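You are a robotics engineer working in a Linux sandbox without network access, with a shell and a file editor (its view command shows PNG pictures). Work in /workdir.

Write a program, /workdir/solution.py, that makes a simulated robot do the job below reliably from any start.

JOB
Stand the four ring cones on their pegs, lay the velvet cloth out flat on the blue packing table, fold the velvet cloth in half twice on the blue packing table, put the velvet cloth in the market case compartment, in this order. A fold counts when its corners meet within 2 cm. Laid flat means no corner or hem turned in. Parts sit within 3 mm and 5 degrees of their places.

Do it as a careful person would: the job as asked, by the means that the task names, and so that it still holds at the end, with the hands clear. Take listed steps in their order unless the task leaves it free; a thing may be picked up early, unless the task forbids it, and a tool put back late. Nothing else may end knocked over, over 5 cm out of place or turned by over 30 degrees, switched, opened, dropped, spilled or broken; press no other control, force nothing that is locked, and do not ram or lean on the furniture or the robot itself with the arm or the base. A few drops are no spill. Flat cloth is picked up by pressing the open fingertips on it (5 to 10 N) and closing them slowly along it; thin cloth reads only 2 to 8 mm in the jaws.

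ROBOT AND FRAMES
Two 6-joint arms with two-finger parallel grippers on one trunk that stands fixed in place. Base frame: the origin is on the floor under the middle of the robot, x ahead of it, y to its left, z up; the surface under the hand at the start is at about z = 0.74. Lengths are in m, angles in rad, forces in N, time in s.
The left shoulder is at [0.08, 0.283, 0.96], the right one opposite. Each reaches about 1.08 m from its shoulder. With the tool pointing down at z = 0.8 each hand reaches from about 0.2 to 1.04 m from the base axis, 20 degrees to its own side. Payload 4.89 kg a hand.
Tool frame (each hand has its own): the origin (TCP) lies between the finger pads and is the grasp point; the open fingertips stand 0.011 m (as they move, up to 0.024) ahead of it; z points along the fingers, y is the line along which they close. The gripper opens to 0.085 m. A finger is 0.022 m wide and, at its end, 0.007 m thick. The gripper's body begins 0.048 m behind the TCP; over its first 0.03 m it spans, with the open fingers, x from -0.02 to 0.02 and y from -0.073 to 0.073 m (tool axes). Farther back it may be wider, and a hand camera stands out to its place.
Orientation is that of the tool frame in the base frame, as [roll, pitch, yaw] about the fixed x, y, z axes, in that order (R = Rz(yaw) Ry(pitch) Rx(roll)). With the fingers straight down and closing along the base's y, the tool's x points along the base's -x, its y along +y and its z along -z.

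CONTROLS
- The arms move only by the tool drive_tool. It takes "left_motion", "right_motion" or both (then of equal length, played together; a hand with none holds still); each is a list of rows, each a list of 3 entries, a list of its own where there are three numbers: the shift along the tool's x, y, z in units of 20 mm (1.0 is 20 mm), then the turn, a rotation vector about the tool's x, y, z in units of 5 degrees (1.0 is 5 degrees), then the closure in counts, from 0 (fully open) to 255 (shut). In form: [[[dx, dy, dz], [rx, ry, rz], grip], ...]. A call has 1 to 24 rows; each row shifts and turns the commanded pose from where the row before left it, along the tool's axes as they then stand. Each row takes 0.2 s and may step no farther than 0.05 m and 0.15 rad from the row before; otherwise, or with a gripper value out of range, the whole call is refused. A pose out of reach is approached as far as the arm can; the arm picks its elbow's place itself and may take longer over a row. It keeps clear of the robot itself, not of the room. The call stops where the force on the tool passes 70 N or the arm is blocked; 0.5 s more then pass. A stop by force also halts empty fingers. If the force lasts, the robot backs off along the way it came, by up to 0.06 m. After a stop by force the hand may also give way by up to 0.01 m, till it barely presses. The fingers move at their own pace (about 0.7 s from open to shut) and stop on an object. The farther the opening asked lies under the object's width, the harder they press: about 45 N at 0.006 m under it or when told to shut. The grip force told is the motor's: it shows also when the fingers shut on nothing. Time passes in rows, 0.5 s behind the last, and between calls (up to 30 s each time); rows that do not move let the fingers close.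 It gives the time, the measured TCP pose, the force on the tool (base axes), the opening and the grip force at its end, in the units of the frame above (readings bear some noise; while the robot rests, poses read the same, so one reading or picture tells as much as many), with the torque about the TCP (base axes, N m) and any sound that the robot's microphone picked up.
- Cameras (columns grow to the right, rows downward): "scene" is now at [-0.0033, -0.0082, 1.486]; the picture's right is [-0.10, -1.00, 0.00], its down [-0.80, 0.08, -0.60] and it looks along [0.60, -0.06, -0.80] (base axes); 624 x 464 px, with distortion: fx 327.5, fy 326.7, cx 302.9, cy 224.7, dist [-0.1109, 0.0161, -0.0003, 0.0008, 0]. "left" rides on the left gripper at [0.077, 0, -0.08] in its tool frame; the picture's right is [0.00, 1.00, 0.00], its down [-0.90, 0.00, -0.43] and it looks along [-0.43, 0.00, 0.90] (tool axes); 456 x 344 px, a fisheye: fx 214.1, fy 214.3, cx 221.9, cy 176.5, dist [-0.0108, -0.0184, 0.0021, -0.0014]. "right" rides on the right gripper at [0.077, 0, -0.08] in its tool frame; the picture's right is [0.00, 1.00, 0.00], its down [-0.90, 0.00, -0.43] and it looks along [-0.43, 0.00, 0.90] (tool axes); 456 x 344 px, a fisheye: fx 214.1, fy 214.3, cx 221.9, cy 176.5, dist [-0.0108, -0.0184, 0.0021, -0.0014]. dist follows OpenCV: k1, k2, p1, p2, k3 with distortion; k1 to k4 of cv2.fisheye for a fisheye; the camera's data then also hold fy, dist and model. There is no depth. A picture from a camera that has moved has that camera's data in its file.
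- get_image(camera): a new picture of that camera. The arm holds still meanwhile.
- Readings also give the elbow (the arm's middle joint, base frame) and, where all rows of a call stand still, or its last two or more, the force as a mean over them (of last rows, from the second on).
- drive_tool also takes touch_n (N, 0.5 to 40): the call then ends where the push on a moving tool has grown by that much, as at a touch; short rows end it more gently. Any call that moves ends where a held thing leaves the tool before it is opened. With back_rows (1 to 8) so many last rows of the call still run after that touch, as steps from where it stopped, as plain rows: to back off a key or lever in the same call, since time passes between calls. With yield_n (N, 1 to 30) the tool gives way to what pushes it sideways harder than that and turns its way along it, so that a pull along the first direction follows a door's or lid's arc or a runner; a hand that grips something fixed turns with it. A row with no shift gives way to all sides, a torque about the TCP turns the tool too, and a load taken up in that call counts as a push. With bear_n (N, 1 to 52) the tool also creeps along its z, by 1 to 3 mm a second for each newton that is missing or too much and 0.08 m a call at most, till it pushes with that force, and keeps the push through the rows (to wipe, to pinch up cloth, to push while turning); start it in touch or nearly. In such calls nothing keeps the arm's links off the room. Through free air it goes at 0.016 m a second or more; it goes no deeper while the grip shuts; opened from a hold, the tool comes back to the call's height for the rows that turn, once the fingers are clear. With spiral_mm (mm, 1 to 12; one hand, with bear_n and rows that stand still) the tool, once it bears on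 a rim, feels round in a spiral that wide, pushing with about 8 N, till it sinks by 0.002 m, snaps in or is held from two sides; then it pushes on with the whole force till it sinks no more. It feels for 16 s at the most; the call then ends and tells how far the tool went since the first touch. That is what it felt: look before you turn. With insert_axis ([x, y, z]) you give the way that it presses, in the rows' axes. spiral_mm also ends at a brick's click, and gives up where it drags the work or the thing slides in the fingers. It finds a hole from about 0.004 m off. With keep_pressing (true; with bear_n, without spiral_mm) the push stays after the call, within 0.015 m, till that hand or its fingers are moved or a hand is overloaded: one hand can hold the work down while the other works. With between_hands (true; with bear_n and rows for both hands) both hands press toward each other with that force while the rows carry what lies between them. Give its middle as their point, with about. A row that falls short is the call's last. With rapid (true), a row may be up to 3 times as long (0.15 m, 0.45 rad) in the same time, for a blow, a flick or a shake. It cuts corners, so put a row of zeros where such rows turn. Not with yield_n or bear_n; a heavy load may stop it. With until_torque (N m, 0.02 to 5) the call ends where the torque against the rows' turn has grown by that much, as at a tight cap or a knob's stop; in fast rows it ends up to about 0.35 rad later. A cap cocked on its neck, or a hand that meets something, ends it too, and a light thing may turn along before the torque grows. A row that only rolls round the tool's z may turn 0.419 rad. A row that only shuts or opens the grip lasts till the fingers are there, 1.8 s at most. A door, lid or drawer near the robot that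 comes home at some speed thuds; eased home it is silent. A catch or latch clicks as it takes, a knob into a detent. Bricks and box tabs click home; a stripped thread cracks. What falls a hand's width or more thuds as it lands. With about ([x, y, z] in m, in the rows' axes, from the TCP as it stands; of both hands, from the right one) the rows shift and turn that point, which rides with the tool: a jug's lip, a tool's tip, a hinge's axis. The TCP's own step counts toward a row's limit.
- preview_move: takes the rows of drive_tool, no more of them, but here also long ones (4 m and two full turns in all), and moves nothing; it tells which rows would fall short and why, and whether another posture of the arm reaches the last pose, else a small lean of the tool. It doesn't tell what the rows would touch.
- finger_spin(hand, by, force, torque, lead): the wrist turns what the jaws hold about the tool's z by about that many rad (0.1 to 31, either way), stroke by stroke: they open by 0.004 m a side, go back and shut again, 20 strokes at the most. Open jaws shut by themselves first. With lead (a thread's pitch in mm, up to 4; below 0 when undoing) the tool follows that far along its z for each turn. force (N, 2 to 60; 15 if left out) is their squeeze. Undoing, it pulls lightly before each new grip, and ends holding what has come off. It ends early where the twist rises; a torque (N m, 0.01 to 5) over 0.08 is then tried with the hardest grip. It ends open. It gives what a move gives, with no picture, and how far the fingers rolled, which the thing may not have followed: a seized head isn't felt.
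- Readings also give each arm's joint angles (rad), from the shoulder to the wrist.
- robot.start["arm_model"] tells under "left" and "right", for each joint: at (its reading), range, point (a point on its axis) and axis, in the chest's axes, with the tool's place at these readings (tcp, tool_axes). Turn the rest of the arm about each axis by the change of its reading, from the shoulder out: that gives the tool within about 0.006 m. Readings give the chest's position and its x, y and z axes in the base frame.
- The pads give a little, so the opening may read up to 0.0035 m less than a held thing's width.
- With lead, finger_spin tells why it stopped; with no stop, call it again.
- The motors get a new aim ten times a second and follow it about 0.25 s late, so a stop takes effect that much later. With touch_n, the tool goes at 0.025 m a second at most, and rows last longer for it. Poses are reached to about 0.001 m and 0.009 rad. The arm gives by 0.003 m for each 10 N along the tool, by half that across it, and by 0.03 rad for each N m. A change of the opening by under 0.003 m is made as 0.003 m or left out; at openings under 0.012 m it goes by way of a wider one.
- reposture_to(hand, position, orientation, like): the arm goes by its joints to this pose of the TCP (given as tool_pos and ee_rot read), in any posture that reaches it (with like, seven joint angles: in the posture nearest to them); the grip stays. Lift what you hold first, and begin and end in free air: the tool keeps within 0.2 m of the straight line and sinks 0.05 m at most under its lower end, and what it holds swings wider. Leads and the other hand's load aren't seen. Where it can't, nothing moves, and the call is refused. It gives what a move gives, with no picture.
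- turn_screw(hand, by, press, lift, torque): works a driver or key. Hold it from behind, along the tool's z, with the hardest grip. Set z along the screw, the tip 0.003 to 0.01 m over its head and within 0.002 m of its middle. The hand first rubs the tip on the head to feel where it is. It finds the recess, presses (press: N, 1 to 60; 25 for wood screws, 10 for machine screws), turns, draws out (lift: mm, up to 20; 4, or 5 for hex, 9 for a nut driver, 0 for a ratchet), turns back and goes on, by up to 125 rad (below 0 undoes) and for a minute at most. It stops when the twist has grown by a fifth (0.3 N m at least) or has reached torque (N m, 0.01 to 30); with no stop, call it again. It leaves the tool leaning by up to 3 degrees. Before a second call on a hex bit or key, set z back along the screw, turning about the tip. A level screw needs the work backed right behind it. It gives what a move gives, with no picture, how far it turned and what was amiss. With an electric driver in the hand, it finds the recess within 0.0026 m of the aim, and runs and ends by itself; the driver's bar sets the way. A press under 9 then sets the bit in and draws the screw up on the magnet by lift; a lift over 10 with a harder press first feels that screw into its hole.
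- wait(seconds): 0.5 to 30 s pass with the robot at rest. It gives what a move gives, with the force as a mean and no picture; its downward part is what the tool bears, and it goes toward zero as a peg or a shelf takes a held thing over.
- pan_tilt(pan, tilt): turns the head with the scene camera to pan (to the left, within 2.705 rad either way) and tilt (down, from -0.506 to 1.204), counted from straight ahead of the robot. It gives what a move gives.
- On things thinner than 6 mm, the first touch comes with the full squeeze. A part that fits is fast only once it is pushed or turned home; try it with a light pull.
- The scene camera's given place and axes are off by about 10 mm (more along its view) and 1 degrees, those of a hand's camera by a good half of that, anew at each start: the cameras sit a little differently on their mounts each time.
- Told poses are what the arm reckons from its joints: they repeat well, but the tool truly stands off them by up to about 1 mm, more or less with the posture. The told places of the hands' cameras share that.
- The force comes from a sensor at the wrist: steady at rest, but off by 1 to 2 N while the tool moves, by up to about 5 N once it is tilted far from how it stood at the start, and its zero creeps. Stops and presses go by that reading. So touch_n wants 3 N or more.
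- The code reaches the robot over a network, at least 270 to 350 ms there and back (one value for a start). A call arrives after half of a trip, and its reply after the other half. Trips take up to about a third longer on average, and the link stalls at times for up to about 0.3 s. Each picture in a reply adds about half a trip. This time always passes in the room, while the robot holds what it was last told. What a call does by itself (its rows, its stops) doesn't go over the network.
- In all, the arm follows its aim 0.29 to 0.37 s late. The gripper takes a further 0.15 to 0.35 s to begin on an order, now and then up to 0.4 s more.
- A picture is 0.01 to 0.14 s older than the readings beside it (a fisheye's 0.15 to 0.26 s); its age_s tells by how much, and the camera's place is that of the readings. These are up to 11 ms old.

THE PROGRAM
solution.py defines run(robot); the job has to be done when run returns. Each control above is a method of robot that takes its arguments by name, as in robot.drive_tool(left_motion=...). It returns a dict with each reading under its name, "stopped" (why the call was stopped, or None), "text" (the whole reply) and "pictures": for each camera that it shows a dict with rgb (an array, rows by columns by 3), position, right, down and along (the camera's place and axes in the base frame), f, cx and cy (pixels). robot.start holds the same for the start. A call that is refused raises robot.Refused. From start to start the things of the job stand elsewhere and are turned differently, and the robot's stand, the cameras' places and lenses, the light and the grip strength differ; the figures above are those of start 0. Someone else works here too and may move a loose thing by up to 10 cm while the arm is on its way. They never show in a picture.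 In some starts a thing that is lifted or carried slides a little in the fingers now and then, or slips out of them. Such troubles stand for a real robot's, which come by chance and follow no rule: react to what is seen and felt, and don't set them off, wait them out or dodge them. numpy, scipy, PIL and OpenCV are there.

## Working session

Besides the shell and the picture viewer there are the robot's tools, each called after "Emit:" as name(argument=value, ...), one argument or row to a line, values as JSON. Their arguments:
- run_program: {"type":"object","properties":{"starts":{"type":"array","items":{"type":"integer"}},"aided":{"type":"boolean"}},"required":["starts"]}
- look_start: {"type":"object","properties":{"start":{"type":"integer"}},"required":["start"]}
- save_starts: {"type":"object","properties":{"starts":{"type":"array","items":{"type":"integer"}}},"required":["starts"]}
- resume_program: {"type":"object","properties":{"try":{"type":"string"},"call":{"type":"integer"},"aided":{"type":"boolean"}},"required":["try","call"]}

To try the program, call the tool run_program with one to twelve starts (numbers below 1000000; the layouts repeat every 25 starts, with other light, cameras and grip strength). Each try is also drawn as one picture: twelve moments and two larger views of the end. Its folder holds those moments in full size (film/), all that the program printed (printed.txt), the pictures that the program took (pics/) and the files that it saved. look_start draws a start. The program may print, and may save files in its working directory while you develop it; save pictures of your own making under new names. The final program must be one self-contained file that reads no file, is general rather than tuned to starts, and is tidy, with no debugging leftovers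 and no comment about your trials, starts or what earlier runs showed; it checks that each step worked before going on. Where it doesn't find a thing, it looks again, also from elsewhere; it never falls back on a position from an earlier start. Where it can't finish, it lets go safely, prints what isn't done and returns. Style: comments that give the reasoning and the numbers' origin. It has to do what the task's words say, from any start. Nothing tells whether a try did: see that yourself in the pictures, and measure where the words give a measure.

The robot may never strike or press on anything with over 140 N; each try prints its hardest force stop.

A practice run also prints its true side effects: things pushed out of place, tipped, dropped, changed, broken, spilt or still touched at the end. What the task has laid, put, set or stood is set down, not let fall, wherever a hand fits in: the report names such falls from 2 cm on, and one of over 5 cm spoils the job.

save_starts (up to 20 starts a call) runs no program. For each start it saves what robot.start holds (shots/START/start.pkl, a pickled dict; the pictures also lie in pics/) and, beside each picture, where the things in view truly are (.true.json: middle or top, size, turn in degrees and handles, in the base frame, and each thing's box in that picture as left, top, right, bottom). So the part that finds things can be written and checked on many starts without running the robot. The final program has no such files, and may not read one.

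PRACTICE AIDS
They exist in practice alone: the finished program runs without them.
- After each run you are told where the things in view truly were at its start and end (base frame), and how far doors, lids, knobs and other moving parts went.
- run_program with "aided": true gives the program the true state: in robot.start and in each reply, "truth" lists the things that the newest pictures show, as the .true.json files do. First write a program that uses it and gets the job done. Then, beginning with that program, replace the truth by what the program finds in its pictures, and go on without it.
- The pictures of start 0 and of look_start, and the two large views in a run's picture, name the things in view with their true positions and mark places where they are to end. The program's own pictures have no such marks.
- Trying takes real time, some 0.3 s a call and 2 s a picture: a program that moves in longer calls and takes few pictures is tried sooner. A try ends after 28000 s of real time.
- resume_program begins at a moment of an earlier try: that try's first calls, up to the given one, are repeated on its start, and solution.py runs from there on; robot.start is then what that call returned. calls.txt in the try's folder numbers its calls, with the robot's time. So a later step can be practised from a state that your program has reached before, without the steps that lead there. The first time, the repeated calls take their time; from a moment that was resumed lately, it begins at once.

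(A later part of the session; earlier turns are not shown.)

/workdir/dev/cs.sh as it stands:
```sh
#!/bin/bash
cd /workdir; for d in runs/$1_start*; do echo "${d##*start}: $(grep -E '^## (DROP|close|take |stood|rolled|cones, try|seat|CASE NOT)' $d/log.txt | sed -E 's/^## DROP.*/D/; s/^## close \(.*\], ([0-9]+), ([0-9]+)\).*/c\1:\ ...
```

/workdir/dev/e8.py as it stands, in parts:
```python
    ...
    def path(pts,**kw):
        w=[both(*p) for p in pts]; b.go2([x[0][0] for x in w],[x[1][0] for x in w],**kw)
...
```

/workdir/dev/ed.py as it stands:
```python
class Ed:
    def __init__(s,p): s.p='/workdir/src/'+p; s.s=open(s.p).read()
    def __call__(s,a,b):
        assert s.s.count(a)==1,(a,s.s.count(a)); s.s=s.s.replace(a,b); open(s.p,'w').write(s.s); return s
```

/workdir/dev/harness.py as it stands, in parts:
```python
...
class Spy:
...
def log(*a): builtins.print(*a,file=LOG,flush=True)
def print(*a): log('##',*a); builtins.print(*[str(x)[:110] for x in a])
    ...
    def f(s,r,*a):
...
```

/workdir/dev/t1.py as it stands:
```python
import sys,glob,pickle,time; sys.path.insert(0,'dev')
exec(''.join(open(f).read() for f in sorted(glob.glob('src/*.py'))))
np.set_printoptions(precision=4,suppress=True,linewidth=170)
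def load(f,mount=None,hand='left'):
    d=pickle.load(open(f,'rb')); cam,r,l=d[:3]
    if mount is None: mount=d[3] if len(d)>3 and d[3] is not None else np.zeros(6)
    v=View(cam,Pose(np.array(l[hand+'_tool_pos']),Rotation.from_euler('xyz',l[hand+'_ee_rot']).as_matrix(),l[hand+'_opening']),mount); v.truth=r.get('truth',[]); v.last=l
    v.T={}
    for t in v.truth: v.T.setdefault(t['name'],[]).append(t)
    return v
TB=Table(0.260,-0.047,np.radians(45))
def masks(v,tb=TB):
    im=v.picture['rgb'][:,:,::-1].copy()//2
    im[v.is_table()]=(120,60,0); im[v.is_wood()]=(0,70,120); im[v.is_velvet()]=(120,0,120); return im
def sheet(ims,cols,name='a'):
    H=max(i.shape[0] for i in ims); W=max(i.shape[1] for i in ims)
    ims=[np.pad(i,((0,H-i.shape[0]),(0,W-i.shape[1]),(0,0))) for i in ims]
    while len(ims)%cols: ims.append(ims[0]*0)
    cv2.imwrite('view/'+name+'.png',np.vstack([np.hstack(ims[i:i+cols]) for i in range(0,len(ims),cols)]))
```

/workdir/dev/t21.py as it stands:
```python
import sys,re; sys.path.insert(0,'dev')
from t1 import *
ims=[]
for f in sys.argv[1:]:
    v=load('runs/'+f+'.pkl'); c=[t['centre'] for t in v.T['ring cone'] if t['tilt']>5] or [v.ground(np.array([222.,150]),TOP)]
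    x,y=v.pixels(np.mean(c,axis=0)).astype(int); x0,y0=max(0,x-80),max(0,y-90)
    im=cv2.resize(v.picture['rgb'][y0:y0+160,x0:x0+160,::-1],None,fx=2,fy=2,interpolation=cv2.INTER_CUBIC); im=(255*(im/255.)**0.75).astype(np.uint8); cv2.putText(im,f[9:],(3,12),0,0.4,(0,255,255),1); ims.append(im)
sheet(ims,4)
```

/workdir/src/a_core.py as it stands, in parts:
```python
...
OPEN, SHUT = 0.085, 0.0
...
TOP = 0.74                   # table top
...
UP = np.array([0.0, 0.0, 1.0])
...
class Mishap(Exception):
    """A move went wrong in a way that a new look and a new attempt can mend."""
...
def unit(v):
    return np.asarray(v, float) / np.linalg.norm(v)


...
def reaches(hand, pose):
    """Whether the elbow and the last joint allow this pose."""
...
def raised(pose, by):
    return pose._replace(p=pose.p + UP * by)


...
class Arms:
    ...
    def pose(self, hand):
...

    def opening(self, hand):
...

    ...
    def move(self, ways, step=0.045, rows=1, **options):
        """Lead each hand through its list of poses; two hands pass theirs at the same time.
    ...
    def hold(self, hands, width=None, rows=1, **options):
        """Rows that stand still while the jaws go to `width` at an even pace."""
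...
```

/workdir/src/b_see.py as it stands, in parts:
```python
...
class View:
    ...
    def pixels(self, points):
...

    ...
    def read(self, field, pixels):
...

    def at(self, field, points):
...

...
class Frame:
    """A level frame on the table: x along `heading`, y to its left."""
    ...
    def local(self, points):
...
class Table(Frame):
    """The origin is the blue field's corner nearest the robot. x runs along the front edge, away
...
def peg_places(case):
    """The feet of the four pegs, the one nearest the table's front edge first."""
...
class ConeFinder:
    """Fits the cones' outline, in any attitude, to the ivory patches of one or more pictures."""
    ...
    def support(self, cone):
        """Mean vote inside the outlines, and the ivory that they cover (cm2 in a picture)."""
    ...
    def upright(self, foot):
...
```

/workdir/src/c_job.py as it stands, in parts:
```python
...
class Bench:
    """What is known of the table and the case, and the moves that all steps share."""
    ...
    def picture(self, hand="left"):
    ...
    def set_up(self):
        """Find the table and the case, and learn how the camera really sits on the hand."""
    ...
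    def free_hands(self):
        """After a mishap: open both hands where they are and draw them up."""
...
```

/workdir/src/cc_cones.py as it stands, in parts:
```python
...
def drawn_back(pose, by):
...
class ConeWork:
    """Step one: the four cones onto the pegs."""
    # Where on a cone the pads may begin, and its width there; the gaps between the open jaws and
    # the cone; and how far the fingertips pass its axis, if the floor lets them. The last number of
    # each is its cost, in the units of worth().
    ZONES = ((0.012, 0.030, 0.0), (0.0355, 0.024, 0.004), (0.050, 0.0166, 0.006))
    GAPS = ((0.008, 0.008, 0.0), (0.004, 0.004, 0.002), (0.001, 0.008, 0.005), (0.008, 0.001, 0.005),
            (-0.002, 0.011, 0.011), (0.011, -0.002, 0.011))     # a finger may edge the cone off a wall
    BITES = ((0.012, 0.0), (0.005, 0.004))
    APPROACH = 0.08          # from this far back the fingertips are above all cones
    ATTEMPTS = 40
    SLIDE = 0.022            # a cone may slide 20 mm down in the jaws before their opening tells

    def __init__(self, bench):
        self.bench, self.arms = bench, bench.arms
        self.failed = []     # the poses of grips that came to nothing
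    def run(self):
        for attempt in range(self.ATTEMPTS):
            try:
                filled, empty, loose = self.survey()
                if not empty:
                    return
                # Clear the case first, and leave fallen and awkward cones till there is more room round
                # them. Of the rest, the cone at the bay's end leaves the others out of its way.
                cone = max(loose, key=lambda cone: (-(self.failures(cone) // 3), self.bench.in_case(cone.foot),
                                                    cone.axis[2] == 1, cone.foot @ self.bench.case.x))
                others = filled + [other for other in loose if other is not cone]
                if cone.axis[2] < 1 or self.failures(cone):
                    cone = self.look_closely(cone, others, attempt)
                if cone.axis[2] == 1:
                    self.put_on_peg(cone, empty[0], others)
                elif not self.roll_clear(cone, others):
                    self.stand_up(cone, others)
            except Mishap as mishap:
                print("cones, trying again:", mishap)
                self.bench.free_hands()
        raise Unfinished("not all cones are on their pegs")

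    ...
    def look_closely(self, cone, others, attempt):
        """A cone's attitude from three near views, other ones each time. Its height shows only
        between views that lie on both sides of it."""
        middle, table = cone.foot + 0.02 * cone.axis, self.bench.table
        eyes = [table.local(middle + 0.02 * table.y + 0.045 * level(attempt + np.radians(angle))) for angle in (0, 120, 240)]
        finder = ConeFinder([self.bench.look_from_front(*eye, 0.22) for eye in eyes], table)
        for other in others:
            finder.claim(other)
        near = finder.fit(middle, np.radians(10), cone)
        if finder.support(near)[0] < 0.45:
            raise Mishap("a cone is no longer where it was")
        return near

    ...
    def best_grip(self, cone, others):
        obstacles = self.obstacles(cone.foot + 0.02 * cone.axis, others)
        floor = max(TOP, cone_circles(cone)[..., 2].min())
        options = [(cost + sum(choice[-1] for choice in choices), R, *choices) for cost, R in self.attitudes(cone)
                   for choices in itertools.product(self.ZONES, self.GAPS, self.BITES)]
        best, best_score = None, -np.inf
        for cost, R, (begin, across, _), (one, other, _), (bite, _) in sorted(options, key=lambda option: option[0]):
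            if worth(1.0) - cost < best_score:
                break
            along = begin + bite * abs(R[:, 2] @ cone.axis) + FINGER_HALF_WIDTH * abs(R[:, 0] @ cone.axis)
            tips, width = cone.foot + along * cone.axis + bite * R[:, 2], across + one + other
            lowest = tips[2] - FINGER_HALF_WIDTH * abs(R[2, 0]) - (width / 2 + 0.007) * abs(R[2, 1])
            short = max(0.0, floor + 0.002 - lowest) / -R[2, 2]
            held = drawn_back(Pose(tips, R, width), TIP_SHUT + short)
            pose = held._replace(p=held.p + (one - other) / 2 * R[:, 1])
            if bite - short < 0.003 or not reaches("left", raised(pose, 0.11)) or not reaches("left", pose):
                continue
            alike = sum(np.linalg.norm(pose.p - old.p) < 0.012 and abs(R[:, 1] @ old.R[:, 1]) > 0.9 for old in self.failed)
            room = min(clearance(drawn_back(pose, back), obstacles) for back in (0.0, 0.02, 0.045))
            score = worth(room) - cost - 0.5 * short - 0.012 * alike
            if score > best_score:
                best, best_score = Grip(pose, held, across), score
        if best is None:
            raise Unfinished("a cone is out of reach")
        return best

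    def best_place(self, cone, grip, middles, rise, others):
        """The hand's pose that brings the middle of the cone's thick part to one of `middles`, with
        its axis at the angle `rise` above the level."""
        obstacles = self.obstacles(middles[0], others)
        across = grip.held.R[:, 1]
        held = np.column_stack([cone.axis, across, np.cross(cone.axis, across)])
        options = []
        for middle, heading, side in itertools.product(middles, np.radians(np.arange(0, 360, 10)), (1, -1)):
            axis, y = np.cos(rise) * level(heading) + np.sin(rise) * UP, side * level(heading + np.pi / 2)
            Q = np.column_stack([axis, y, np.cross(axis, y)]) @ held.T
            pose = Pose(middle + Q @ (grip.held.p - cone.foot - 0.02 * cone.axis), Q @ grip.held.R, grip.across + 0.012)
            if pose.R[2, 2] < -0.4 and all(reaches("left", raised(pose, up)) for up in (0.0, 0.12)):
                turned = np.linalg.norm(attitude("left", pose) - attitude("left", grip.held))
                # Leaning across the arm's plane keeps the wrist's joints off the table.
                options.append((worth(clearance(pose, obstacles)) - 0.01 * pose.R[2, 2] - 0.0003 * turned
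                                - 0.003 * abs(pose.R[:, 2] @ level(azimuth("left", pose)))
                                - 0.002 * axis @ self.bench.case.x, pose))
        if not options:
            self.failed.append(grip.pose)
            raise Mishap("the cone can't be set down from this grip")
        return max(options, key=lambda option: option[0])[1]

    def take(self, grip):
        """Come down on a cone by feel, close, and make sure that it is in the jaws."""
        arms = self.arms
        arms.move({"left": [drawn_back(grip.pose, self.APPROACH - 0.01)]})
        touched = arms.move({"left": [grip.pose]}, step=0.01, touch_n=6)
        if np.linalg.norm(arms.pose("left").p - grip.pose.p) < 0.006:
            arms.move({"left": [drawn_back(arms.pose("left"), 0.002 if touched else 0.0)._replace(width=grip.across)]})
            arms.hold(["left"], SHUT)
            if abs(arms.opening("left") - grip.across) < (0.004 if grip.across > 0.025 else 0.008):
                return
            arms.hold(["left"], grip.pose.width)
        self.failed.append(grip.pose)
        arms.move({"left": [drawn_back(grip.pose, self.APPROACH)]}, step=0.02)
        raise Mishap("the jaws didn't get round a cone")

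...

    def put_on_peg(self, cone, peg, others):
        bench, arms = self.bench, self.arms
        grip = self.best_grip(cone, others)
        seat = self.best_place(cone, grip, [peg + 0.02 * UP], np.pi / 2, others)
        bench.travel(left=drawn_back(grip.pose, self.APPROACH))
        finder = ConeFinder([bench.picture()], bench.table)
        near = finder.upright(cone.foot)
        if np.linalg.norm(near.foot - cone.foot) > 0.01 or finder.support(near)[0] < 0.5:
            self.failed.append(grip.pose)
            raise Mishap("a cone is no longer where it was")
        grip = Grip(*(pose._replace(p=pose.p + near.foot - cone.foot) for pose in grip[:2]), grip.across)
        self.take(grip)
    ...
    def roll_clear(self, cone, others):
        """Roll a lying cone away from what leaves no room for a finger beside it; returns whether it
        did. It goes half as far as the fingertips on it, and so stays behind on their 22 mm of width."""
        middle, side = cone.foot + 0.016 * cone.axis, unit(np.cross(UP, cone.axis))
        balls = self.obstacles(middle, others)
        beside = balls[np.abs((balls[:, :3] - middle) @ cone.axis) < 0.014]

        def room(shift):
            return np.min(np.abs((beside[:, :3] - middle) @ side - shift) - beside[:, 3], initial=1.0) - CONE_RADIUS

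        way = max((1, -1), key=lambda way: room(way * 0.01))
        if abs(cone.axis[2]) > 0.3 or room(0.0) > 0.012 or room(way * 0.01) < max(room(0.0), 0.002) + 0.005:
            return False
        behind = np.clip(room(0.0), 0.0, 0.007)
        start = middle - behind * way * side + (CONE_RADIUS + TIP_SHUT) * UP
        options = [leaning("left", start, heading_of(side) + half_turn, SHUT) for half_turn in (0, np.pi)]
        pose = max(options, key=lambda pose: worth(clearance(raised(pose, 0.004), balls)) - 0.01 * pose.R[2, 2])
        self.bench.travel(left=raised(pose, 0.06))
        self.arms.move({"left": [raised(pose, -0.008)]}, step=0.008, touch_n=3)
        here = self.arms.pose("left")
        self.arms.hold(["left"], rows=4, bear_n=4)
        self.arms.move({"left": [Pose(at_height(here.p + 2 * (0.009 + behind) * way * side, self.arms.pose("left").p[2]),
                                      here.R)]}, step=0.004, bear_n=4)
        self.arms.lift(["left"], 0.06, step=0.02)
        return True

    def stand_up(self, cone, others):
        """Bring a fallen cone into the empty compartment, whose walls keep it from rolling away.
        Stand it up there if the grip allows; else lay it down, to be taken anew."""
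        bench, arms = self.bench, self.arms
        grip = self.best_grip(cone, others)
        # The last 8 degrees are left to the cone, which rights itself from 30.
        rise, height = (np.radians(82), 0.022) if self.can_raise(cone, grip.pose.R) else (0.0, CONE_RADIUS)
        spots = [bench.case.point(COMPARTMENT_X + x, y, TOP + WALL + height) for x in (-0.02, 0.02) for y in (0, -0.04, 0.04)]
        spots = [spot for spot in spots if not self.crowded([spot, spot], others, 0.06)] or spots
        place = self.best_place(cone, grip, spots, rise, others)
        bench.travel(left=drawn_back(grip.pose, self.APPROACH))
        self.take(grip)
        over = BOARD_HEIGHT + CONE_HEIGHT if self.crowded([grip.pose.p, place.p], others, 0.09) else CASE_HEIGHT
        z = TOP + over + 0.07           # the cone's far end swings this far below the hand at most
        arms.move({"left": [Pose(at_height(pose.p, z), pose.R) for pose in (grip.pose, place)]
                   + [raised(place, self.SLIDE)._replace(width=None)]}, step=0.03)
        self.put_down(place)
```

```bash
cd /workdir; python3 - <<'E'
import sys; sys.path.insert(0,'dev')
from ed import Ed
e=Ed('cc_cones.py')
e("(0.050, 0.0166, 0.006))","(0.050, 0.0166, 0.006), (0.062, 0.0135, 0.008))")
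e("""            (-0.002, 0.011, 0.011), (0.011, -0.002, 0.011))     # a finger may edge the cone off a wall""",
"""            (0.002, 0.002, 0.005),
            (-0.002, 0.011, 0.011), (0.011, -0.002, 0.011))     # a finger may edge the cone off a wall""")
e("""                if cone.axis[2] == 1:
                    self.put_on_peg(cone, empty[0], others)
                elif not self.roll_clear(cone, others):
                    self.stand_up(cone, others)
""","""                if self.roll_clear(cone, others):
                    continue
                grip = self.best_grip(cone, others)
                self.failed.append(grip.pose)       # till it has worked
                if cone.axis[2] == 1:
                    self.put_on_peg(cone, grip, empty[0], others)
                else:
                    self.stand_up(cone, grip, others)
                self.failed.pop()
""")
e("""            if bite - short < 0.003 or not reaches("left", raised(pose, 0.11)) or not reaches("left", pose):
                continue""","""            way = (raised(pose, 0.11), drawn_back(pose, self.APPROACH), pose)
            if bite - short < 0.003 or not all(reaches("left", stop) for stop in way):
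                continue""")
e("""            self.failed.append(grip.pose)
            raise Mishap("the cone can't""","""            raise Mishap("the cone can't""")
e("""        \"\"\"Come down on a cone by feel, close, and make sure that it is in the jaws.\"\"\"
        arms = self.arms
        arms.move({"left": [drawn_back(grip.pose, self.APPROACH - 0.01)]})
        touched = arms.move({"left": [grip.pose]}, step=0.01, touch_n=6)
        if np.linalg.norm(arms.pose("left").p - grip.pose.p) < 0.006:
            arms.move({"left": [drawn_back(arms.pose("left"), 0.002 if touched else 0.0)._replace(width=grip.across)]})
            arms.hold(["left"], SHUT)
            if abs(arms.opening("left") - grip.across) < (0.004 if grip.across > 0.025 else 0.008):
                return
            arms.hold(["left"], grip.pose.width)
        self.failed.append(grip.pose)
        arms.move({"left": [drawn_back(grip.pose, self.APPROACH)]}, step=0.02)
""","""        \"\"\"Come down on a cone by feel, close, and make sure that it is in the jaws. A fingertip
        that lands on a wall beside the cone may pass it a little to one side.\"\"\"
        arms = self.arms
        for aside in (0.0, 0.0025, -0.0025):
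            goal = grip.pose._replace(p=grip.pose.p + aside * grip.pose.R[:, 1])
            arms.move({"left": [drawn_back(goal, self.APPROACH - 0.01)]}, step=0.02)
            touched = arms.move({"left": [goal]}, step=0.01, touch_n=6)
            if np.linalg.norm(arms.pose("left").p - goal.p) < 0.006:
                arms.move({"left": [drawn_back(arms.pose("left"), 0.002 if touched else 0.0)._replace(width=grip.across)]})
                arms.hold(["left"], SHUT)
                if abs(arms.opening("left") - grip.across) < (0.004 if grip.across > 0.025 else 0.008):
                    return
                arms.hold(["left"], goal.width)
                break
        arms.move({"left": [drawn_back(goal, self.APPROACH)]}, step=0.02)
""")
e("def put_on_peg(self, cone, peg, others):","def put_on_peg(self, cone, grip, peg, others):")
e("""        grip = self.best_grip(cone, others)
        seat = ""","""        seat = """)
e("""            self.failed.append(grip.pose)
            raise Mishap("a cone is no longer""","""            raise Mishap("a cone is no longer""")
e("def stand_up(self, cone, others):","def stand_up(self, cone, grip, others):")
e("""        grip = self.best_grip(cone, others)
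        # The last 8""","""        # The last 8""")
e("""        middle, side = cone.foot + 0.016 * cone.axis, unit(np.cross(UP, cone.axis))
""","""        if abs(cone.axis[2]) > 0.3:
            return False
        middle, side = cone.foot + 0.016 * cone.axis, unit(np.cross(UP, cone.axis))
""")
e("if abs(cone.axis[2]) > 0.3 or room(0.0) > 0.012","if room(0.0) > 0.012")
E
time python3 dev/t23.py 067_start1015 10 70; sed -n 38,50p runs/067_start1015/log.txt | grep -E "^call|##" | cut -c1-120; sed -n 24,36p runs/067_start1015/calls.txt | cut -c1-100; grep -E "^call|##" runs/067_start1018/log.txt | sed -n 20,45p | cut -c1-150
```

```text
14 foot [ 79 -96  21] [-0.02  1.    0.  ] across 0.0135 w 0.018 goal [80 -6 36] stop [ 89 -22  51] z [-0.13 -0.59 -0.8 ] y [ 0.98  0.02 -0.17] room [np.float64(-2.8), np.float64(-2.8), np.float64(-0.8), np.float64(6.3), np.float64(18.3)] [-3.9, -0.1, -1.9]
20 foot [ 79 -96  21] [-0.03  1.    0.  ] across 0.0135 w 0.018 goal [ 80 -23  34] stop [ 89 -50  49] z [-0.17 -0.01 -0.98] y [-0.98 -0.03  0.17] room [np.float64(-2.8), np.float64(-2.8), np.float64(1.9), np.float64(11.9), np.float64(26.9)] [-1.0, -0.5, 0.2]
26 foot [ 78 -96  21] [0.03 1.   0.  ] across 0.024 w 0.033 goal [ 89 -32  36] stop [74 -1 60] z [-0.16 -0.58 -0.8 ] y [ 0.98 -0.02 -0.17] room [np.float64(-1.4), np.float64(-1.0), np.float64(1.7), np.float64(9.0), np.float64(20.6)] [-2.1, 0.9, -0.8]
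32 foot [ 79 -97  21] [0.01 1.   0.  ] across 0.024 w 0.033 goal [ 88 -50  35] stop [ 80 -32 210] z [-0.17  0.   -0.98] y [-0.98  0.01  0.17] room [np.float64(-1.9), np.float64(-1.9), np.float64(4.4), np.float64(14.3), np.float64(26.3)] [0.6, -1.1, 0.4]
38 foot [ 78 -96  21] [0.02 1.   0.  ] across 0.0166 w 0.021 goal [ 80 -41  38] stop [ 74 -35  57] z [ 0.01  0.41 -0.91] y [-1.    0.02 -0.  ] room [np.float64(-2.9), np.float64(-2.8), np.float64(-0.8), np.float64(7.6), np.float64(21.4)] [0.7, 1.8, 1.6]
59 foot [ 81 -97  21] [-0.08  1.    0.  ] across 0.03 w 0.039 goal [ 86 -73  40] stop [ 88 -77  51] z [-0. -0. -1.] y [-1.   -0.08 -0.  ] room [np.float64(-6.1), np.float64(-4.7), np.float64(5.3), np.float64(15.3), np.float64(25.3)] [-0.8, -0.7, 1.9]
65 foot [ 81 -97  21] [-0.09  1.    0.  ] across 0.03 w 0.046 goal [ 75 -65  39] stop [ 91 -83 146] z [ 0.19 -0.39 -0.9 ] y [-0.98 -0.09 -0.17] room [np.float64(-11.8), np.float64(-7.9), np.float64(-4.0), np.float64(-4.0), np.float64(2.1)] [0.2, -1.5, 2.1]
## DROP [ 0.0707 -0.0355] 0.09 call 26
## cones, trying again: something slipped from the fingers
call 27 t 55.8 {} ([0.6938, 0.1471, 0.8296], 0.0475, 0.0, [0.1, -0.2, -0.3]) ([0.28, -0.2696, 1.0496], 0.0853, 0.0, [0.3
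call 28 t 57.4 {} ([0.6936, 0.1473, 0.9499], 0.0475, 0.0, [-0.3, 0.1, -0.6]) ([0.2801, -0.2695, 1.0496], 0.0853, 0.0, [0
call 29 t 58.6 {} ([0.2803, -0.2704, 1.0506], 0.0853, 0.0, [0.2, -0.3, -0.1]) 
call 30 t 60.9 {} ([0.544, 0.2425, 0.9346], 0.0853, 0.0, [-2.8, 0.6, -0.6]) 
## case [0.6174 0.1264 0.7342] table [ 0.2623 -0.0485  0.7877] mount [ 0.0011  0.0042  0.0066 -0.005   0.0115 -0.0131] p
## case err [ 0.4409 -1.6474] 0.1
24 50.4 s drive_tool
25 51.8 s drive_tool
26 54.0 s drive_tool
27 55.8 s drive_tool
28 57.4 s drive_tool
29 58.6 s drive_tool
30 60.9 s drive_tool
31 61.2 s get_image
32 64.2 s drive_tool
33 64.5 s get_image
34 66.7 s drive_tool
35 67.0 s get_image
36 71.5 s drive_tool
call 24 t 52.1 {} ([0.8896, 0.0713, 0.783], 0.03, 34.9, [0.1, -0.3, 0.8]) 
## take 0.03 w 0.046 o 0.03 lean 4 z 0.043 call 24
call 25 t 53.5 {} ([0.89, 0.0712, 0.8309], 0.03, 34.6, [-0.1, 0.0, -1.0]) 
call 26 t 57.1 {} ([0.5993, 0.2364, 0.8309], 0.03, 35.4, [0.7, -0.1, -0.1]) 
call 28 t 59.4 {} ([0.6467, 0.2824, 0.8308], 0.03, 34.5, [0.4, -0.3, -0.4]) 
call 29 t 61.5 {} ([0.6468, 0.2816, 0.8208], 0.036, 0.1, [0.5, 0.0, 0.4]) 
## DROP [0.098  0.0782] 0.081 call 29
## cones, trying again: something slipped from the fingers
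call 30 t 63.1 {} ([0.6468, 0.2816, 0.8209], 0.0476, 0.0, [0.6, -0.1, 0.2]) ([0.2799, -0.2698, 1.0498], 0.0853, 0.1, [0.2, 0.2, 0.2]) 
call 31 t 64.7 {} ([0.6473, 0.2825, 0.9496], 0.048, 0.0, [0.6, -0.2, -0.4]) ([0.2799, -0.2697, 1.0498], 0.0853, 0.0, [0.4, 0.1, 0.3]) 
call 32 t 65.9 {} ([0.28, -0.2706, 1.0506], 0.0853, 0.1, [0.4, 0.0, 0.2]) 
call 33 t 68.2 {} ([0.5639, 0.2666, 0.9352], 0.0853, 0.0, [1.6, -0.8, 0.3]) 
## case [0.6325 0.1569 0.7861] table [ 0.2603 -0.0506  0.796 ] mount [-0.0029  0.0011  0.0079  0.0038 -0.0022 -0.0025] pic 11
## case err [-1.5419  0.9097] 1.0
call 35 t 71.3 {} ([0.7913, 0.1131, 0.9346], 0.0853, 0.1, [1.7, -0.2, 0.3]) 
call 37 t 73.9 {} ([0.7077, 0.0282, 0.935], 0.0853, 0.0, [1.7, -0.3, 0.1]) 
## survey 1 [([-1.2, 0.7, 0.0], 0, 0), ([-2.0, 1.4, 0.0], 0, 0), ([-2.8, 2.1, 0.0], 0, 0)] pic 13
call 39 t 82.3 {} ([0.7828, 0.0271, 0.9492], 0.0648, 0.1, [0.0, 0.1, 0.5]) 
call 40 t 87.5 {} ([0.8448, 0.0264, 0.8617], 0.0448, 0.0, [0.3, 0.2, 0.3]) 
call 42 t 89.2 {} ([0.8477, 0.0241, 0.8521], 0.0448, 0.1, [0.1, 0.6, 0.4]) 
call 43 t 93.1 {'touch_n': 6} ([0.8467, 0.0244, 0.7818], 0.0448, 0.0, [0.5, -0.4, 0.6]) 
call 44 t 94.7 {} ([0.8467, 0.0245, 0.7817], 0.03, 0.2, [0.3, -0.2, 0.4]) 
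call 45 t 96.5 {} ([0.8467, 0.0245, 0.7818], 0.03, 35.1, [0.3, -0.4, 0.8]) 
## take 0.03 w 0.046 o 0.03 lean 0 z 0.042 call 45
call 46 t 97.9 {} ([0.847, 0.0243, 0.8296], 0.03, 34.7, [0.0, 0.2, -0.6]) 
call 47 t 101.3 {} ([0.6378, 0.1993, 0.8292], 0.03, 34.6, [0.1, -0.3, 0.0]) 
real	0m28.383s
user	0m28.427s
sys	0m0.160s
```

```bash
cd /workdir; cat > dev/x19.py <<'E'

LIMIT=420
def dev_run(robot):
    globals()['print']=lambda *a:log('##',*a)
    b=Bench(robot); b.set_up()
    try: ConeWork(b).run(); builtins.print('done')
    except Unfinished as e: builtins.print('UNFINISHED',e)
    b.free_hands()
E
dev/build.sh dev/x19.py; cat dev/build.sh
```

```text
built
#!/bin/bash
# build.sh [extra files]: dev build with harness; build.sh final: clean build
cd /workdir
if [ "$1" = final ]; then cat src/*.py > solution.py; else cat src/*.py dev/harness.py "$@" > solution.py; fi
python3 -m py_compile solution.py && echo built
```

Emit:
resume_program(
  try="067_start1015",
  call=29,
  aided=true,
)

```text
start 1015: the program ran to its end; ended at 481 s after 204 calls; force stops 0; side effects: none; picture: runs/068_start1015/film.png
truly, at the start (base frame, m): market case middle [0.617, 0.128, 0.756], turned -138.0 degrees; ring cone middle [0.822, 0.076, 0.786], turned 161.0 degrees; ring cone middle [0.801, 0.016, 0.786], turned 161.0 degrees; ring cone middle [0.78, -0.045, 0.786], turned 161.0 degrees; ring cone middle [0.759, -0.105, 0.786], turned 161.0 degrees; velvet cloth middle [0.949, 0.301, 0.755], its own corners [[0.97, 0.364, 0.741], [0.883, 0.323, 0.741], [0.879, 0.163, 0.741], [1.029, 0.34, 0.741]], 35% lying open; blue packing table top [0.902, 0.23, 0.74], turned 135.0 degrees; market case compartment top [0.588, 0.102, 0.746], turned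 -138.0 degrees; grey cone board middle [0.791, -0.015, 0.743], turned -109.0 degrees
truly, at the end (base frame, m): market case middle [0.635, 0.152, 0.756], turned -144.0 degrees; ring cone middle [0.732, 0.153, 0.761], turned 33.0 degrees; ring cone middle [0.667, 0.272, 0.786], turned 164.0 degrees; ring cone middle [0.582, 0.204, 0.761], turned 126.0 degrees; ring cone middle [0.759, -0.105, 0.786], turned 161.0 degrees; velvet cloth middle [0.949, 0.301, 0.755], its own corners [[0.97, 0.364, 0.741], [0.883, 0.323, 0.741], [0.879, 0.163, 0.741], [1.029, 0.34, 0.741]], 35% lying open; blue packing table top [0.902, 0.23, 0.74], turned 135.0 degrees; market case compartment top [0.603, 0.129, 0.746], turned -144.0 degrees; grey cone board middle [0.791, -0.015, 0.743], turned -109.0 degrees
CRASH SystemError('dev time cap')
```

Emit:
resume_program(
  try="067_start1018",
  call=32,
  aided=true,
)

```text
start 1018: the program ran to its end; ended at 490 s after 186 calls; force stops 0; side effects: none; picture: runs/069_start1018/film.png
truly, at the start (base frame, m): market case middle [0.634, 0.156, 0.756], turned -136.0 degrees; ring cone middle [0.892, 0.071, 0.786], turned 136.0 degrees; ring cone middle [0.848, 0.024, 0.786], turned 136.0 degrees; ring cone middle [0.804, -0.022, 0.786], turned 136.0 degrees; ring cone middle [0.76, -0.068, 0.786], turned 136.0 degrees; velvet cloth middle [0.949, 0.301, 0.755], its own corners [[0.97, 0.364, 0.741], [0.883, 0.323, 0.741], [0.879, 0.163, 0.741], [1.029, 0.34, 0.741]], 35% lying open; blue packing table top [0.902, 0.23, 0.74], turned 135.0 degrees; market case compartment top [0.606, 0.129, 0.746], turned -136.0 degrees; grey cone board middle [0.826, 0.001, 0.743], turned -134.0 degrees
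truly, at the end (base frame, m): market case middle [0.656, 0.193, 0.756], turned -143.0 degrees; ring cone middle [0.686, 0.314, 0.786], turned 163.0 degrees; ring cone middle [0.706, 0.256, 0.761], turned -139.0 degrees; ring cone middle [0.804, -0.022, 0.786], turned 136.0 degrees; ring cone middle [0.76, -0.068, 0.786], turned 136.0 degrees; velvet cloth middle [0.949, 0.301, 0.755], its own corners [[0.97, 0.364, 0.741], [0.883, 0.323, 0.741], [0.879, 0.163, 0.741], [1.029, 0.34, 0.741]], 35% lying open; blue packing table top [0.902, 0.23, 0.74], turned 135.0 degrees; market case compartment top [0.625, 0.169, 0.746], turned -143.0 degrees; grey cone board middle [0.826, 0.001, 0.743], turned -134.0 degrees
CRASH SystemError('dev time cap')
```

```bash
cd /workdir; dev/cs.sh 068; dev/cs.sh 069; grep "^##" runs/068_start1015/log.txt | grep -v "## case \[" | cut -c1-150 | head -60; echo; grep "^##" runs/069_start1018/log.txt | grep -v "## case \[" | cut -c1-150 | head -60
```

```text
1015: c90:90 !jaws c90:90 !jaws c90:90 !jaws c90:91 !jaws c90:90 !jaws c90:91 !jaws t S t S 
1018: t S c51:50 t UP t S c90:90 roll c90:91 roll c90:91 roll c90:91 roll c90:91 roll c90:91 roll 
## case err [ 0.5595 -1.6311] -0.1
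## case err [ 0.6873 -1.4291] -0.1
## survey 0 [([1.3, -1.8, 0.0], 90, 90), ([0.7, -1.6, 0.0], 0, 0), ([0.4, -1.4, 0.0], 0, 0), ([0.2, -0.8, 0.0], 0, 0)] pic 8
## close ([1.7, -2.6, 0.0], 90, 90) pic 11
## cones, trying again: the jaws didn't get round a cone
## case err [ 0.2404 -1.498 ] -0.1
## survey 0 [([1.1, -1.2, 0.0], 90, 90), ([0.9, -1.0, 0.0], 0, 0), ([0.1, -1.5, 0.0], 0, 0), ([1.2, -1.7, 0.0], 0, 0)] pic 14
## close ([1.7, -2.4, 0.0], 90, 90) pic 17
## cones, trying again: the jaws didn't get round a cone
## case err [ 0.5018 -1.6233] -0.5
## survey 0 [([0.3, -0.8, 0.0], 90, 90), ([0.5, -1.5, 0.0], 0, 0), ([0.8, -2.1, 0.0], 0, 0), ([0.9, -1.3, 0.0], 0, 0)] pic 20
## close ([0.6, -1.5, 0.0], 90, 90) pic 23
## cones, trying again: the jaws didn't get round a cone
## case err [ 0.3749 -1.3438] -0.4
## survey 0 [([0.8, -1.3, 0.0], 90, 91), ([0.3, -1.1, 0.0], 0, 0), ([0.5, -1.3, 0.0], 0, 0), ([1.0, -2.1, 0.0], 0, 0)] pic 26
## close ([1.5, -2.2, 0.0], 90, 91) pic 29
## cones, trying again: the jaws didn't get round a cone
## case err [ 1.1293 -0.7215] -0.4
## survey 0 [([1.6, -0.1, 0.0], 90, 90), ([0.7, -1.0, 0.0], 0, 0), ([1.2, -1.2, 0.0], 0, 0), ([1.5, -1.5, 0.0], 0, 0)] pic 32
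## close ([2.1, -1.9, 0.0], 90, 90) pic 35
## cones, trying again: the jaws didn't get round a cone
## case err [ 0.9853 -1.0175] -0.4
## survey 0 [([-0.3, -0.2, 0.0], 90, 91), ([0.7, -1.3, 0.0], 0, 0), ([0.8, -1.4, 0.0], 0, 0), ([1.0, -1.5, 0.0], 0, 0)] pic 38
## close ([1.0, -2.3, 0.0], 90, 91) pic 41
## cones, trying again: the jaws didn't get round a cone
## case err [ 0.9226 -1.1802] -0.5
## survey 0 [([-0.1, -1.0, 0.0], 90, 91), ([0.9, -1.2, 0.0], 0, 0), ([1.0, -1.4, 0.0], 0, 0), ([0.9, -1.9, 0.0], 0, 0)] pic 44
## take 0.03 w 0.046 o 0.0299 lean 0 z 0.042 call 164
## seat True [-0.3 -0.7 -0.4] call 170
## case err [ 0.8976 -0.6162] -0.3
## survey 0 [([-0.5, -0.3, 0.0], 90, 91), ([0.5, -1.3, 0.0], 0, 0), ([0.6, -1.2, 0.0], 0, 0)] pic 49
## take 0.03 w 0.046 o 0.0295 lean 0 z 0.042 call 184
## seat True [-3.1 -4.3 26.2] call 192
## case err [ 0.7911 -1.4554] 0.2
## survey 1 [([-0.8, 0.1, 14.0], 93, 90), ([-0.5, -0.9, 2.0], 91, 90), ([0.7, -1.2, 0.0], 0, 0)] pic 54
## CRASH Traceback (most recent call last):
## real 501 t 479.9

## case err [-1.6215  1.1583] 1.0
## case err [-1.1779  1.096 ] 1.0
## survey 0 [([-1.2, 0.5, 0.0], 0, 0), ([-1.9, 1.2, 0.0], 0, 0), ([-2.6, 1.7, 0.0], 0, 0)] pic 8
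## take 0.03 w 0.046 o 0.0296 lean 0 z 0.042 call 25
## seat True [-4.5 -5.7 30.9] call 33
## case err [-1.9041  0.5648] 0.9
## survey 0 [([-7.1, -3.7, 5.1], 77, 50), ([-7.1, 0.4, 18.2], 106, 90), ([-1.1, 0.6, 0.0], 0, 0), ([-1.9, 1.0, 0.0], 0, 0)] pic 13
## close ([-3.2, -1.7, -3.2], 51, 50) pic 16
## take 0.024 w 0.04 o 0.0296 lean 3 z 0.061 call 54
## stood up; call 58
## case err [-1.8981  0.4088] 0.9
## survey 0 [([-1.1, 0.3, 0.0], 0, 0), ([-2.7, 1.4, 0.0], 90, 91), ([-0.8, 0.7, 0.0], 0, 0), ([-1.8, 0.9, 0.0], 0, 0)] pic 19
## take 0.03 w 0.046 o 0.03 lean 0 z 0.042 call 71
## seat True [ 0.5  0.4 -0.2] call 78
## case err [-1.6238  0.3817] 1.2
## survey 1 [([-5.6, 0.5, 13.5], 103, 90), ([-1.1, 0.6, 0.0], 0, 0), ([-1.7, 1.1, 0.0], 0, 0)] pic 24
## close ([-1.8, 0.4, 0.0], 90, 90) pic 27
## rolled; call 98
## case err [-1.4068  0.5362] 0.8
## survey 1 [([-2.2, 2.3, 0.0], 90, 91), ([-0.6, 0.5, 0.0], 0, 0), ([-1.6, 0.7, 0.0], 0, 0)] pic 30
## close ([-2.6, 1.5, 0.0], 90, 91) pic 33
## rolled; call 116
## case err [-0.831   1.0162] 0.7
## survey 1 [([-2.5, 2.8, 0.0], 90, 91), ([-1.8, 0.8, 0.0], 0, 0), ([-0.5, 0.5, 0.0], 0, 0)] pic 36
## close ([-2.5, 1.3, 0.0], 90, 91) pic 39
## rolled; call 133
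## case err [-1.7732  0.774 ] 0.5
## survey 1 [([-2.0, 2.0, 0.0], 90, 91), ([-0.4, 0.6, 0.0], 0, 0), ([-1.7, 0.8, 0.0], 0, 0)] pic 42
## close ([-2.1, 0.9, 0.0], 90, 91) pic 45
## rolled; call 150
## case err [-1.8056  0.0665] 0.3
## survey 1 [([-2.4, 2.2, 0.0], 90, 91), ([-1.9, 0.8, 0.0], 0, 0), ([-0.4, 0.6, 0.0], 0, 0)] pic 48
## close ([-2.3, 0.9, 0.0], 90, 91) pic 51
## rolled; call 167
## case err [-2.1032  0.2834] 1.1
## survey 1 [([-1.9, 2.4, 0.0], 90, 91), ([-0.5, 0.1, 0.0], 0, 0), ([-1.6, 0.3, 0.0], 0, 0)] pic 54
## close ([-1.6, 1.1, 0.0], 90, 91) pic 57
## rolled; call 184
## case err [-1.8014  0.8425] 1.1
## CRASH Traceback (most recent call last):
## real 522 t 489.0
```

View /workdir/runs/069_start1018/film.png

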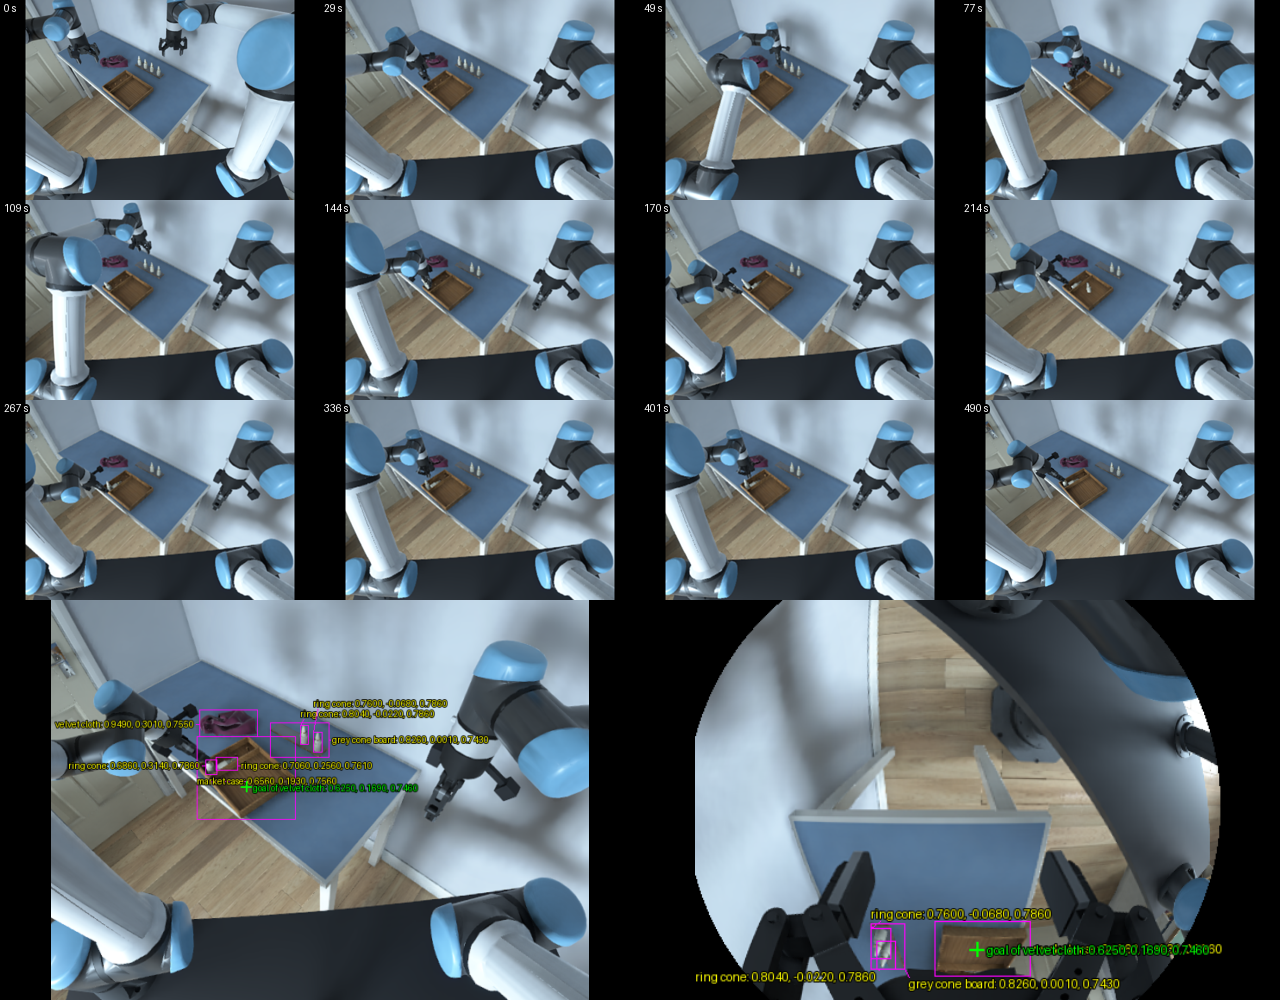

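```bash
cd /workdir; sed -n 418,440p src/b_see.py; cat > dev/t25.py <<'E'
import sys,re; sys.path.insert(0,'dev')
from t1 import *
L=open('runs/'+sys.argv[1]+'/log.txt').read().split('\n')
for l in L[int(sys.argv[2]):int(sys.argv[3])]:
    m=re.match(r'## case \[([^\]]*)\] table',l)
    if m: case=Frame(*map(float,m[1].split()))
    m=re.match(r'call (\d+) t \S+ (\{.*?\}) \((\[.*?\]), (\S+), (\S+), (\[.*?\])',l)
    if m and ('touch' in m[2] or 'bear' in m[2] or float(m[5])>5):
        p=np.array(eval(m[3])); print(m[1],m[2],np.round(np.r_[case.local(p),p[2]-TOP]*1000,1),m[4],m[5],'STOP' if 'stopped' in l else '')
    elif l.startswith(('## cones','## close','## seat','## rolled')): print(l[:80])
E
python3 dev/t25.py 068_start1015 0 330; python3 dev/t21.py 069_start1018/p{05,06,07,25,27,31} 068_start1015/p{44,48}
```

```text
        inner = circles + 0.3 * (circles.mean(1, keepdims=True) - circles)
        return np.ptp(np.percentile(view.at(view.bright, np.linspace(inner[:-1], inner[1:], 5)), [10, 90]))

    def loose(self, most):
        """Up to `most` cones that aren't claimed yet, starting from the thickest ivory patches."""
        cones = []
        for view, vote in zip(self.views, self.votes):
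            tried = np.ones(vote.shape, np.uint8)
            for _ in range(most + 4):
                depth = cv2.distanceTransform((vote > 0).astype(np.uint8) * tried, cv2.DIST_L2, 3)
                _, thickness, _, pixel = cv2.minMaxLoc(depth)
                if len(cones) == most or thickness < 3 * self.ZOOM:
                    break
                cv2.circle(tried, pixel, int(1.5 * thickness), 0, -1)
                # A cone that leans by less than 30 degrees rights itself unless something holds it.
                cone = self.fit(view.ground(np.array(pixel) / self.ZOOM, TOP + 0.02), np.radians(30))
                mean, covered = self.support(cone)
                # From straight above a cone covers 7 cm2.
                if mean > 0.5 and covered > 3 and self.shading(view, cone) > 0.25:
                    cones.append(cone)
                    self.claim(cone)
        return cones

## close ([1.7, -2.6, 0.0], 90, 90) pic 11
27 {'touch_n': 6} [ 81.6 -23.   47.1] 0.018 0.1 STOP
29 {'touch_n': 6} [ 79.8 -23.4  53.2] 0.018 0.3 STOP
31 {'touch_n': 6} [ 83.7 -22.9  47.6] 0.0176 0.0 STOP
## cones, trying again: the jaws didn't get round a cone
## close ([1.7, -2.4, 0.0], 90, 90) pic 17
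51 {'touch_n': 6} [84.3  2.1 47. ] 0.0223 0.1 STOP
53 {'touch_n': 6} [86.   1.2 46.3] 0.0223 0.0 STOP
55 {'touch_n': 6} [82.4  7.3 54.2] 0.0223 0.1 STOP
## cones, trying again: the jaws didn't get round a cone
## close ([0.6, -1.5, 0.0], 90, 90) pic 23
75 {'touch_n': 6} [ 85.4 -34.   46.1] 0.0202 0.1 STOP
77 {'touch_n': 6} [ 84.4 -33.9  49.3] 0.0205 0.3 STOP
79 {'touch_n': 6} [ 89.3 -33.4  49.5] 0.0205 0.0 STOP
## cones, trying again: the jaws didn't get round a cone
## close ([1.5, -2.2, 0.0], 90, 91) pic 29
98 {'touch_n': 6} [ 96.9 -22.   48.6] 0.0173 0.1 STOP
100 {'touch_n': 6} [ 93.1 -21.3  48.6] 0.0173 0.1 STOP
102 {'touch_n': 6} [100.8 -21.5  49.4] 0.0173 0.1 STOP
## cones, trying again: the jaws didn't get round a cone
## close ([2.1, -1.9, 0.0], 90, 90) pic 35
121 {'touch_n': 6} [ 88.  -49.7  50.4] 0.0328 0.4 STOP
123 {'touch_n': 6} [ 85.5 -49.5  50.8] 0.0328 0.3 STOP
125 {'touch_n': 6} [ 90.3 -49.   52.7] 0.0328 0.4 STOP
## cones, trying again: the jaws didn't get round a cone
## close ([1.0, -2.3, 0.0], 90, 91) pic 41
144 {'touch_n': 6} [ 78.9 -35.1  53.5] 0.0259 0.1 STOP
146 {'touch_n': 6} [ 75.3 -35.7  58.1] 0.0259 0.0 STOP
148 {'touch_n': 6} [ 82.1 -34.7  53.5] 0.0259 0.0 STOP
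## cones, trying again: the jaws didn't get round a cone
162 {'touch_n': 6} [  64.8 -203.9   41.6] 0.0461 0.0 
164 {} [  64.6 -203.9   41.7] 0.0299 43.0 
165 {} [  64.5 -203.7  143.8] 0.0299 42.8 
166 {} [ 34.3  78.7 144.6] 0.0299 42.7 
168 {} [ 97.8  78.1 143.9] 0.0299 43.1 
169 {} [97.7 77.7 80.6] 0.0299 42.8 
170 {'touch_n': 4} [97.3 77.7 41.6] 0.0299 42.8 STOP
## seat True [-0.3 -0.7 -0.4] call 170
182 {'touch_n': 6} [   8.3 -234.8   41.7] 0.0461 0.1 
184 {} [   8.  -234.8   41.7] 0.0295 43.5 
185 {} [   9.1 -234.3   90.3] 0.0295 42.9 
186 {} [32.5 77.7 90. ] 0.0295 42.7 
188 {} [98.2 77.9 90.4] 0.0295 43.0 
189 {} [97.5 77.9 79.9] 0.0295 42.8 
190 {'touch_n': 4} [97.2 77.4 78.6] 0.0295 42.9 STOP
191 {'bear_n': 6, 'insert_axis': [-6.123233995736766e-17, -5.512011502811734e-34, 1.0]} [97.2 77.3 78.3] 0.0295 42.9 
192 {'bear_n': 8, 'spiral_mm': 4, 'insert_axis': [-6.123233995736766e-17, -5.512011502811734e-34, 1.0]} [92.8 76.8 68.2] 0.0295 42.9 STOP
## seat True [-3.1 -4.3 26.2] call 192
```

View /workdir/view/a.png

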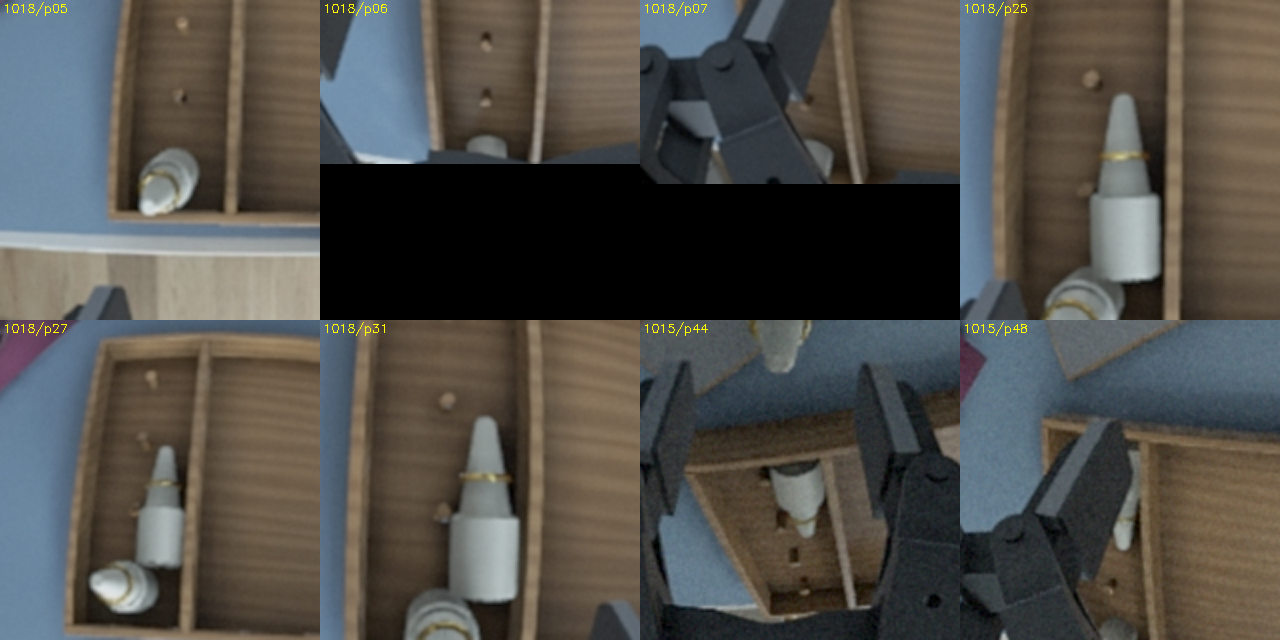

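```bash
cd /workdir; cat > /tmp/t.py <<'E'
import sys,re; sys.path.insert(0,'dev')
from t1 import *
d='runs/068_start1015'
L=open(d+'/log.txt').read().split('\n')
ims=[]
for l in L:
    m=re.match(r'## case \[([^\]]*)\] table \[([^\]]*)\].*pic (\d+)',l)
    if m and int(m[3]) in (47,52):
        case=Frame(*map(float,m[1].split())); tb=Table(*map(float,m[2].split())); cp=int(m[3])-1
        v=load('%s/p%02d.pkl'%(d,cp)); f=ConeFinder([v],tb); peg=peg_places(case)[0]
        cone=f.upright(peg); print(cp,np.linalg.norm(cone.foot-peg),f.support(cone),v.at(f.ivory[0],cone.foot+np.linspace(0.065,0.075,8)[:,None]*UP),[(np.round(case.local(np.array(t['centre']))*1000),t['centre'][2],t['tilt']) for t in v.T['ring cone']],tb.local(peg))
        x,y=v.pixels(peg).astype(int)
        for im in (v.picture['rgb'][:,:,::-1],cv2.cvtColor((f.ivory[0]*255).astype(np.uint8),8),cv2.cvtColor(((cv2.resize(f.votes[0],None,fx=1/3,fy=1/3)+1)*127).astype(np.uint8),8)):
            ims.append(cv2.resize(im[y-60:y+60,x-60:x+60],None,fx=3,fy=3))
sheet(ims,3)
E
python3 /tmp/t.py
```

```text
46 0.001390167838202388 (np.float64(0.617172202850029), np.float64(6.672518742433525)) [0.5504 0.518  0.3899 0.2999 0.3591 0.4493 0.638  0.8902] [(array([ 79., -55.]), 0.761, 91), (array([98., 80.]), 0.786, 0), (array([   8., -233.]), 0.786, 0), (array([ -47., -264.]), 0.786, 0)] [ 0.4753 -0.0593]
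51 0.0006269547211398257 (np.float64(0.7185459522319115), np.float64(8.652343847691021)) [0.9866 0.9648 0.8908 0.7922 0.5341 0.4882 0.5903 0.8171] [(array([ 79., -55.]), 0.761, 90), (array([97., 80.]), 0.786, 0), (array([-12.,  75.]), 0.761, 90), (array([ -51., -279.]), 0.786, 0)] [ 0.5129 -0.0623]
```

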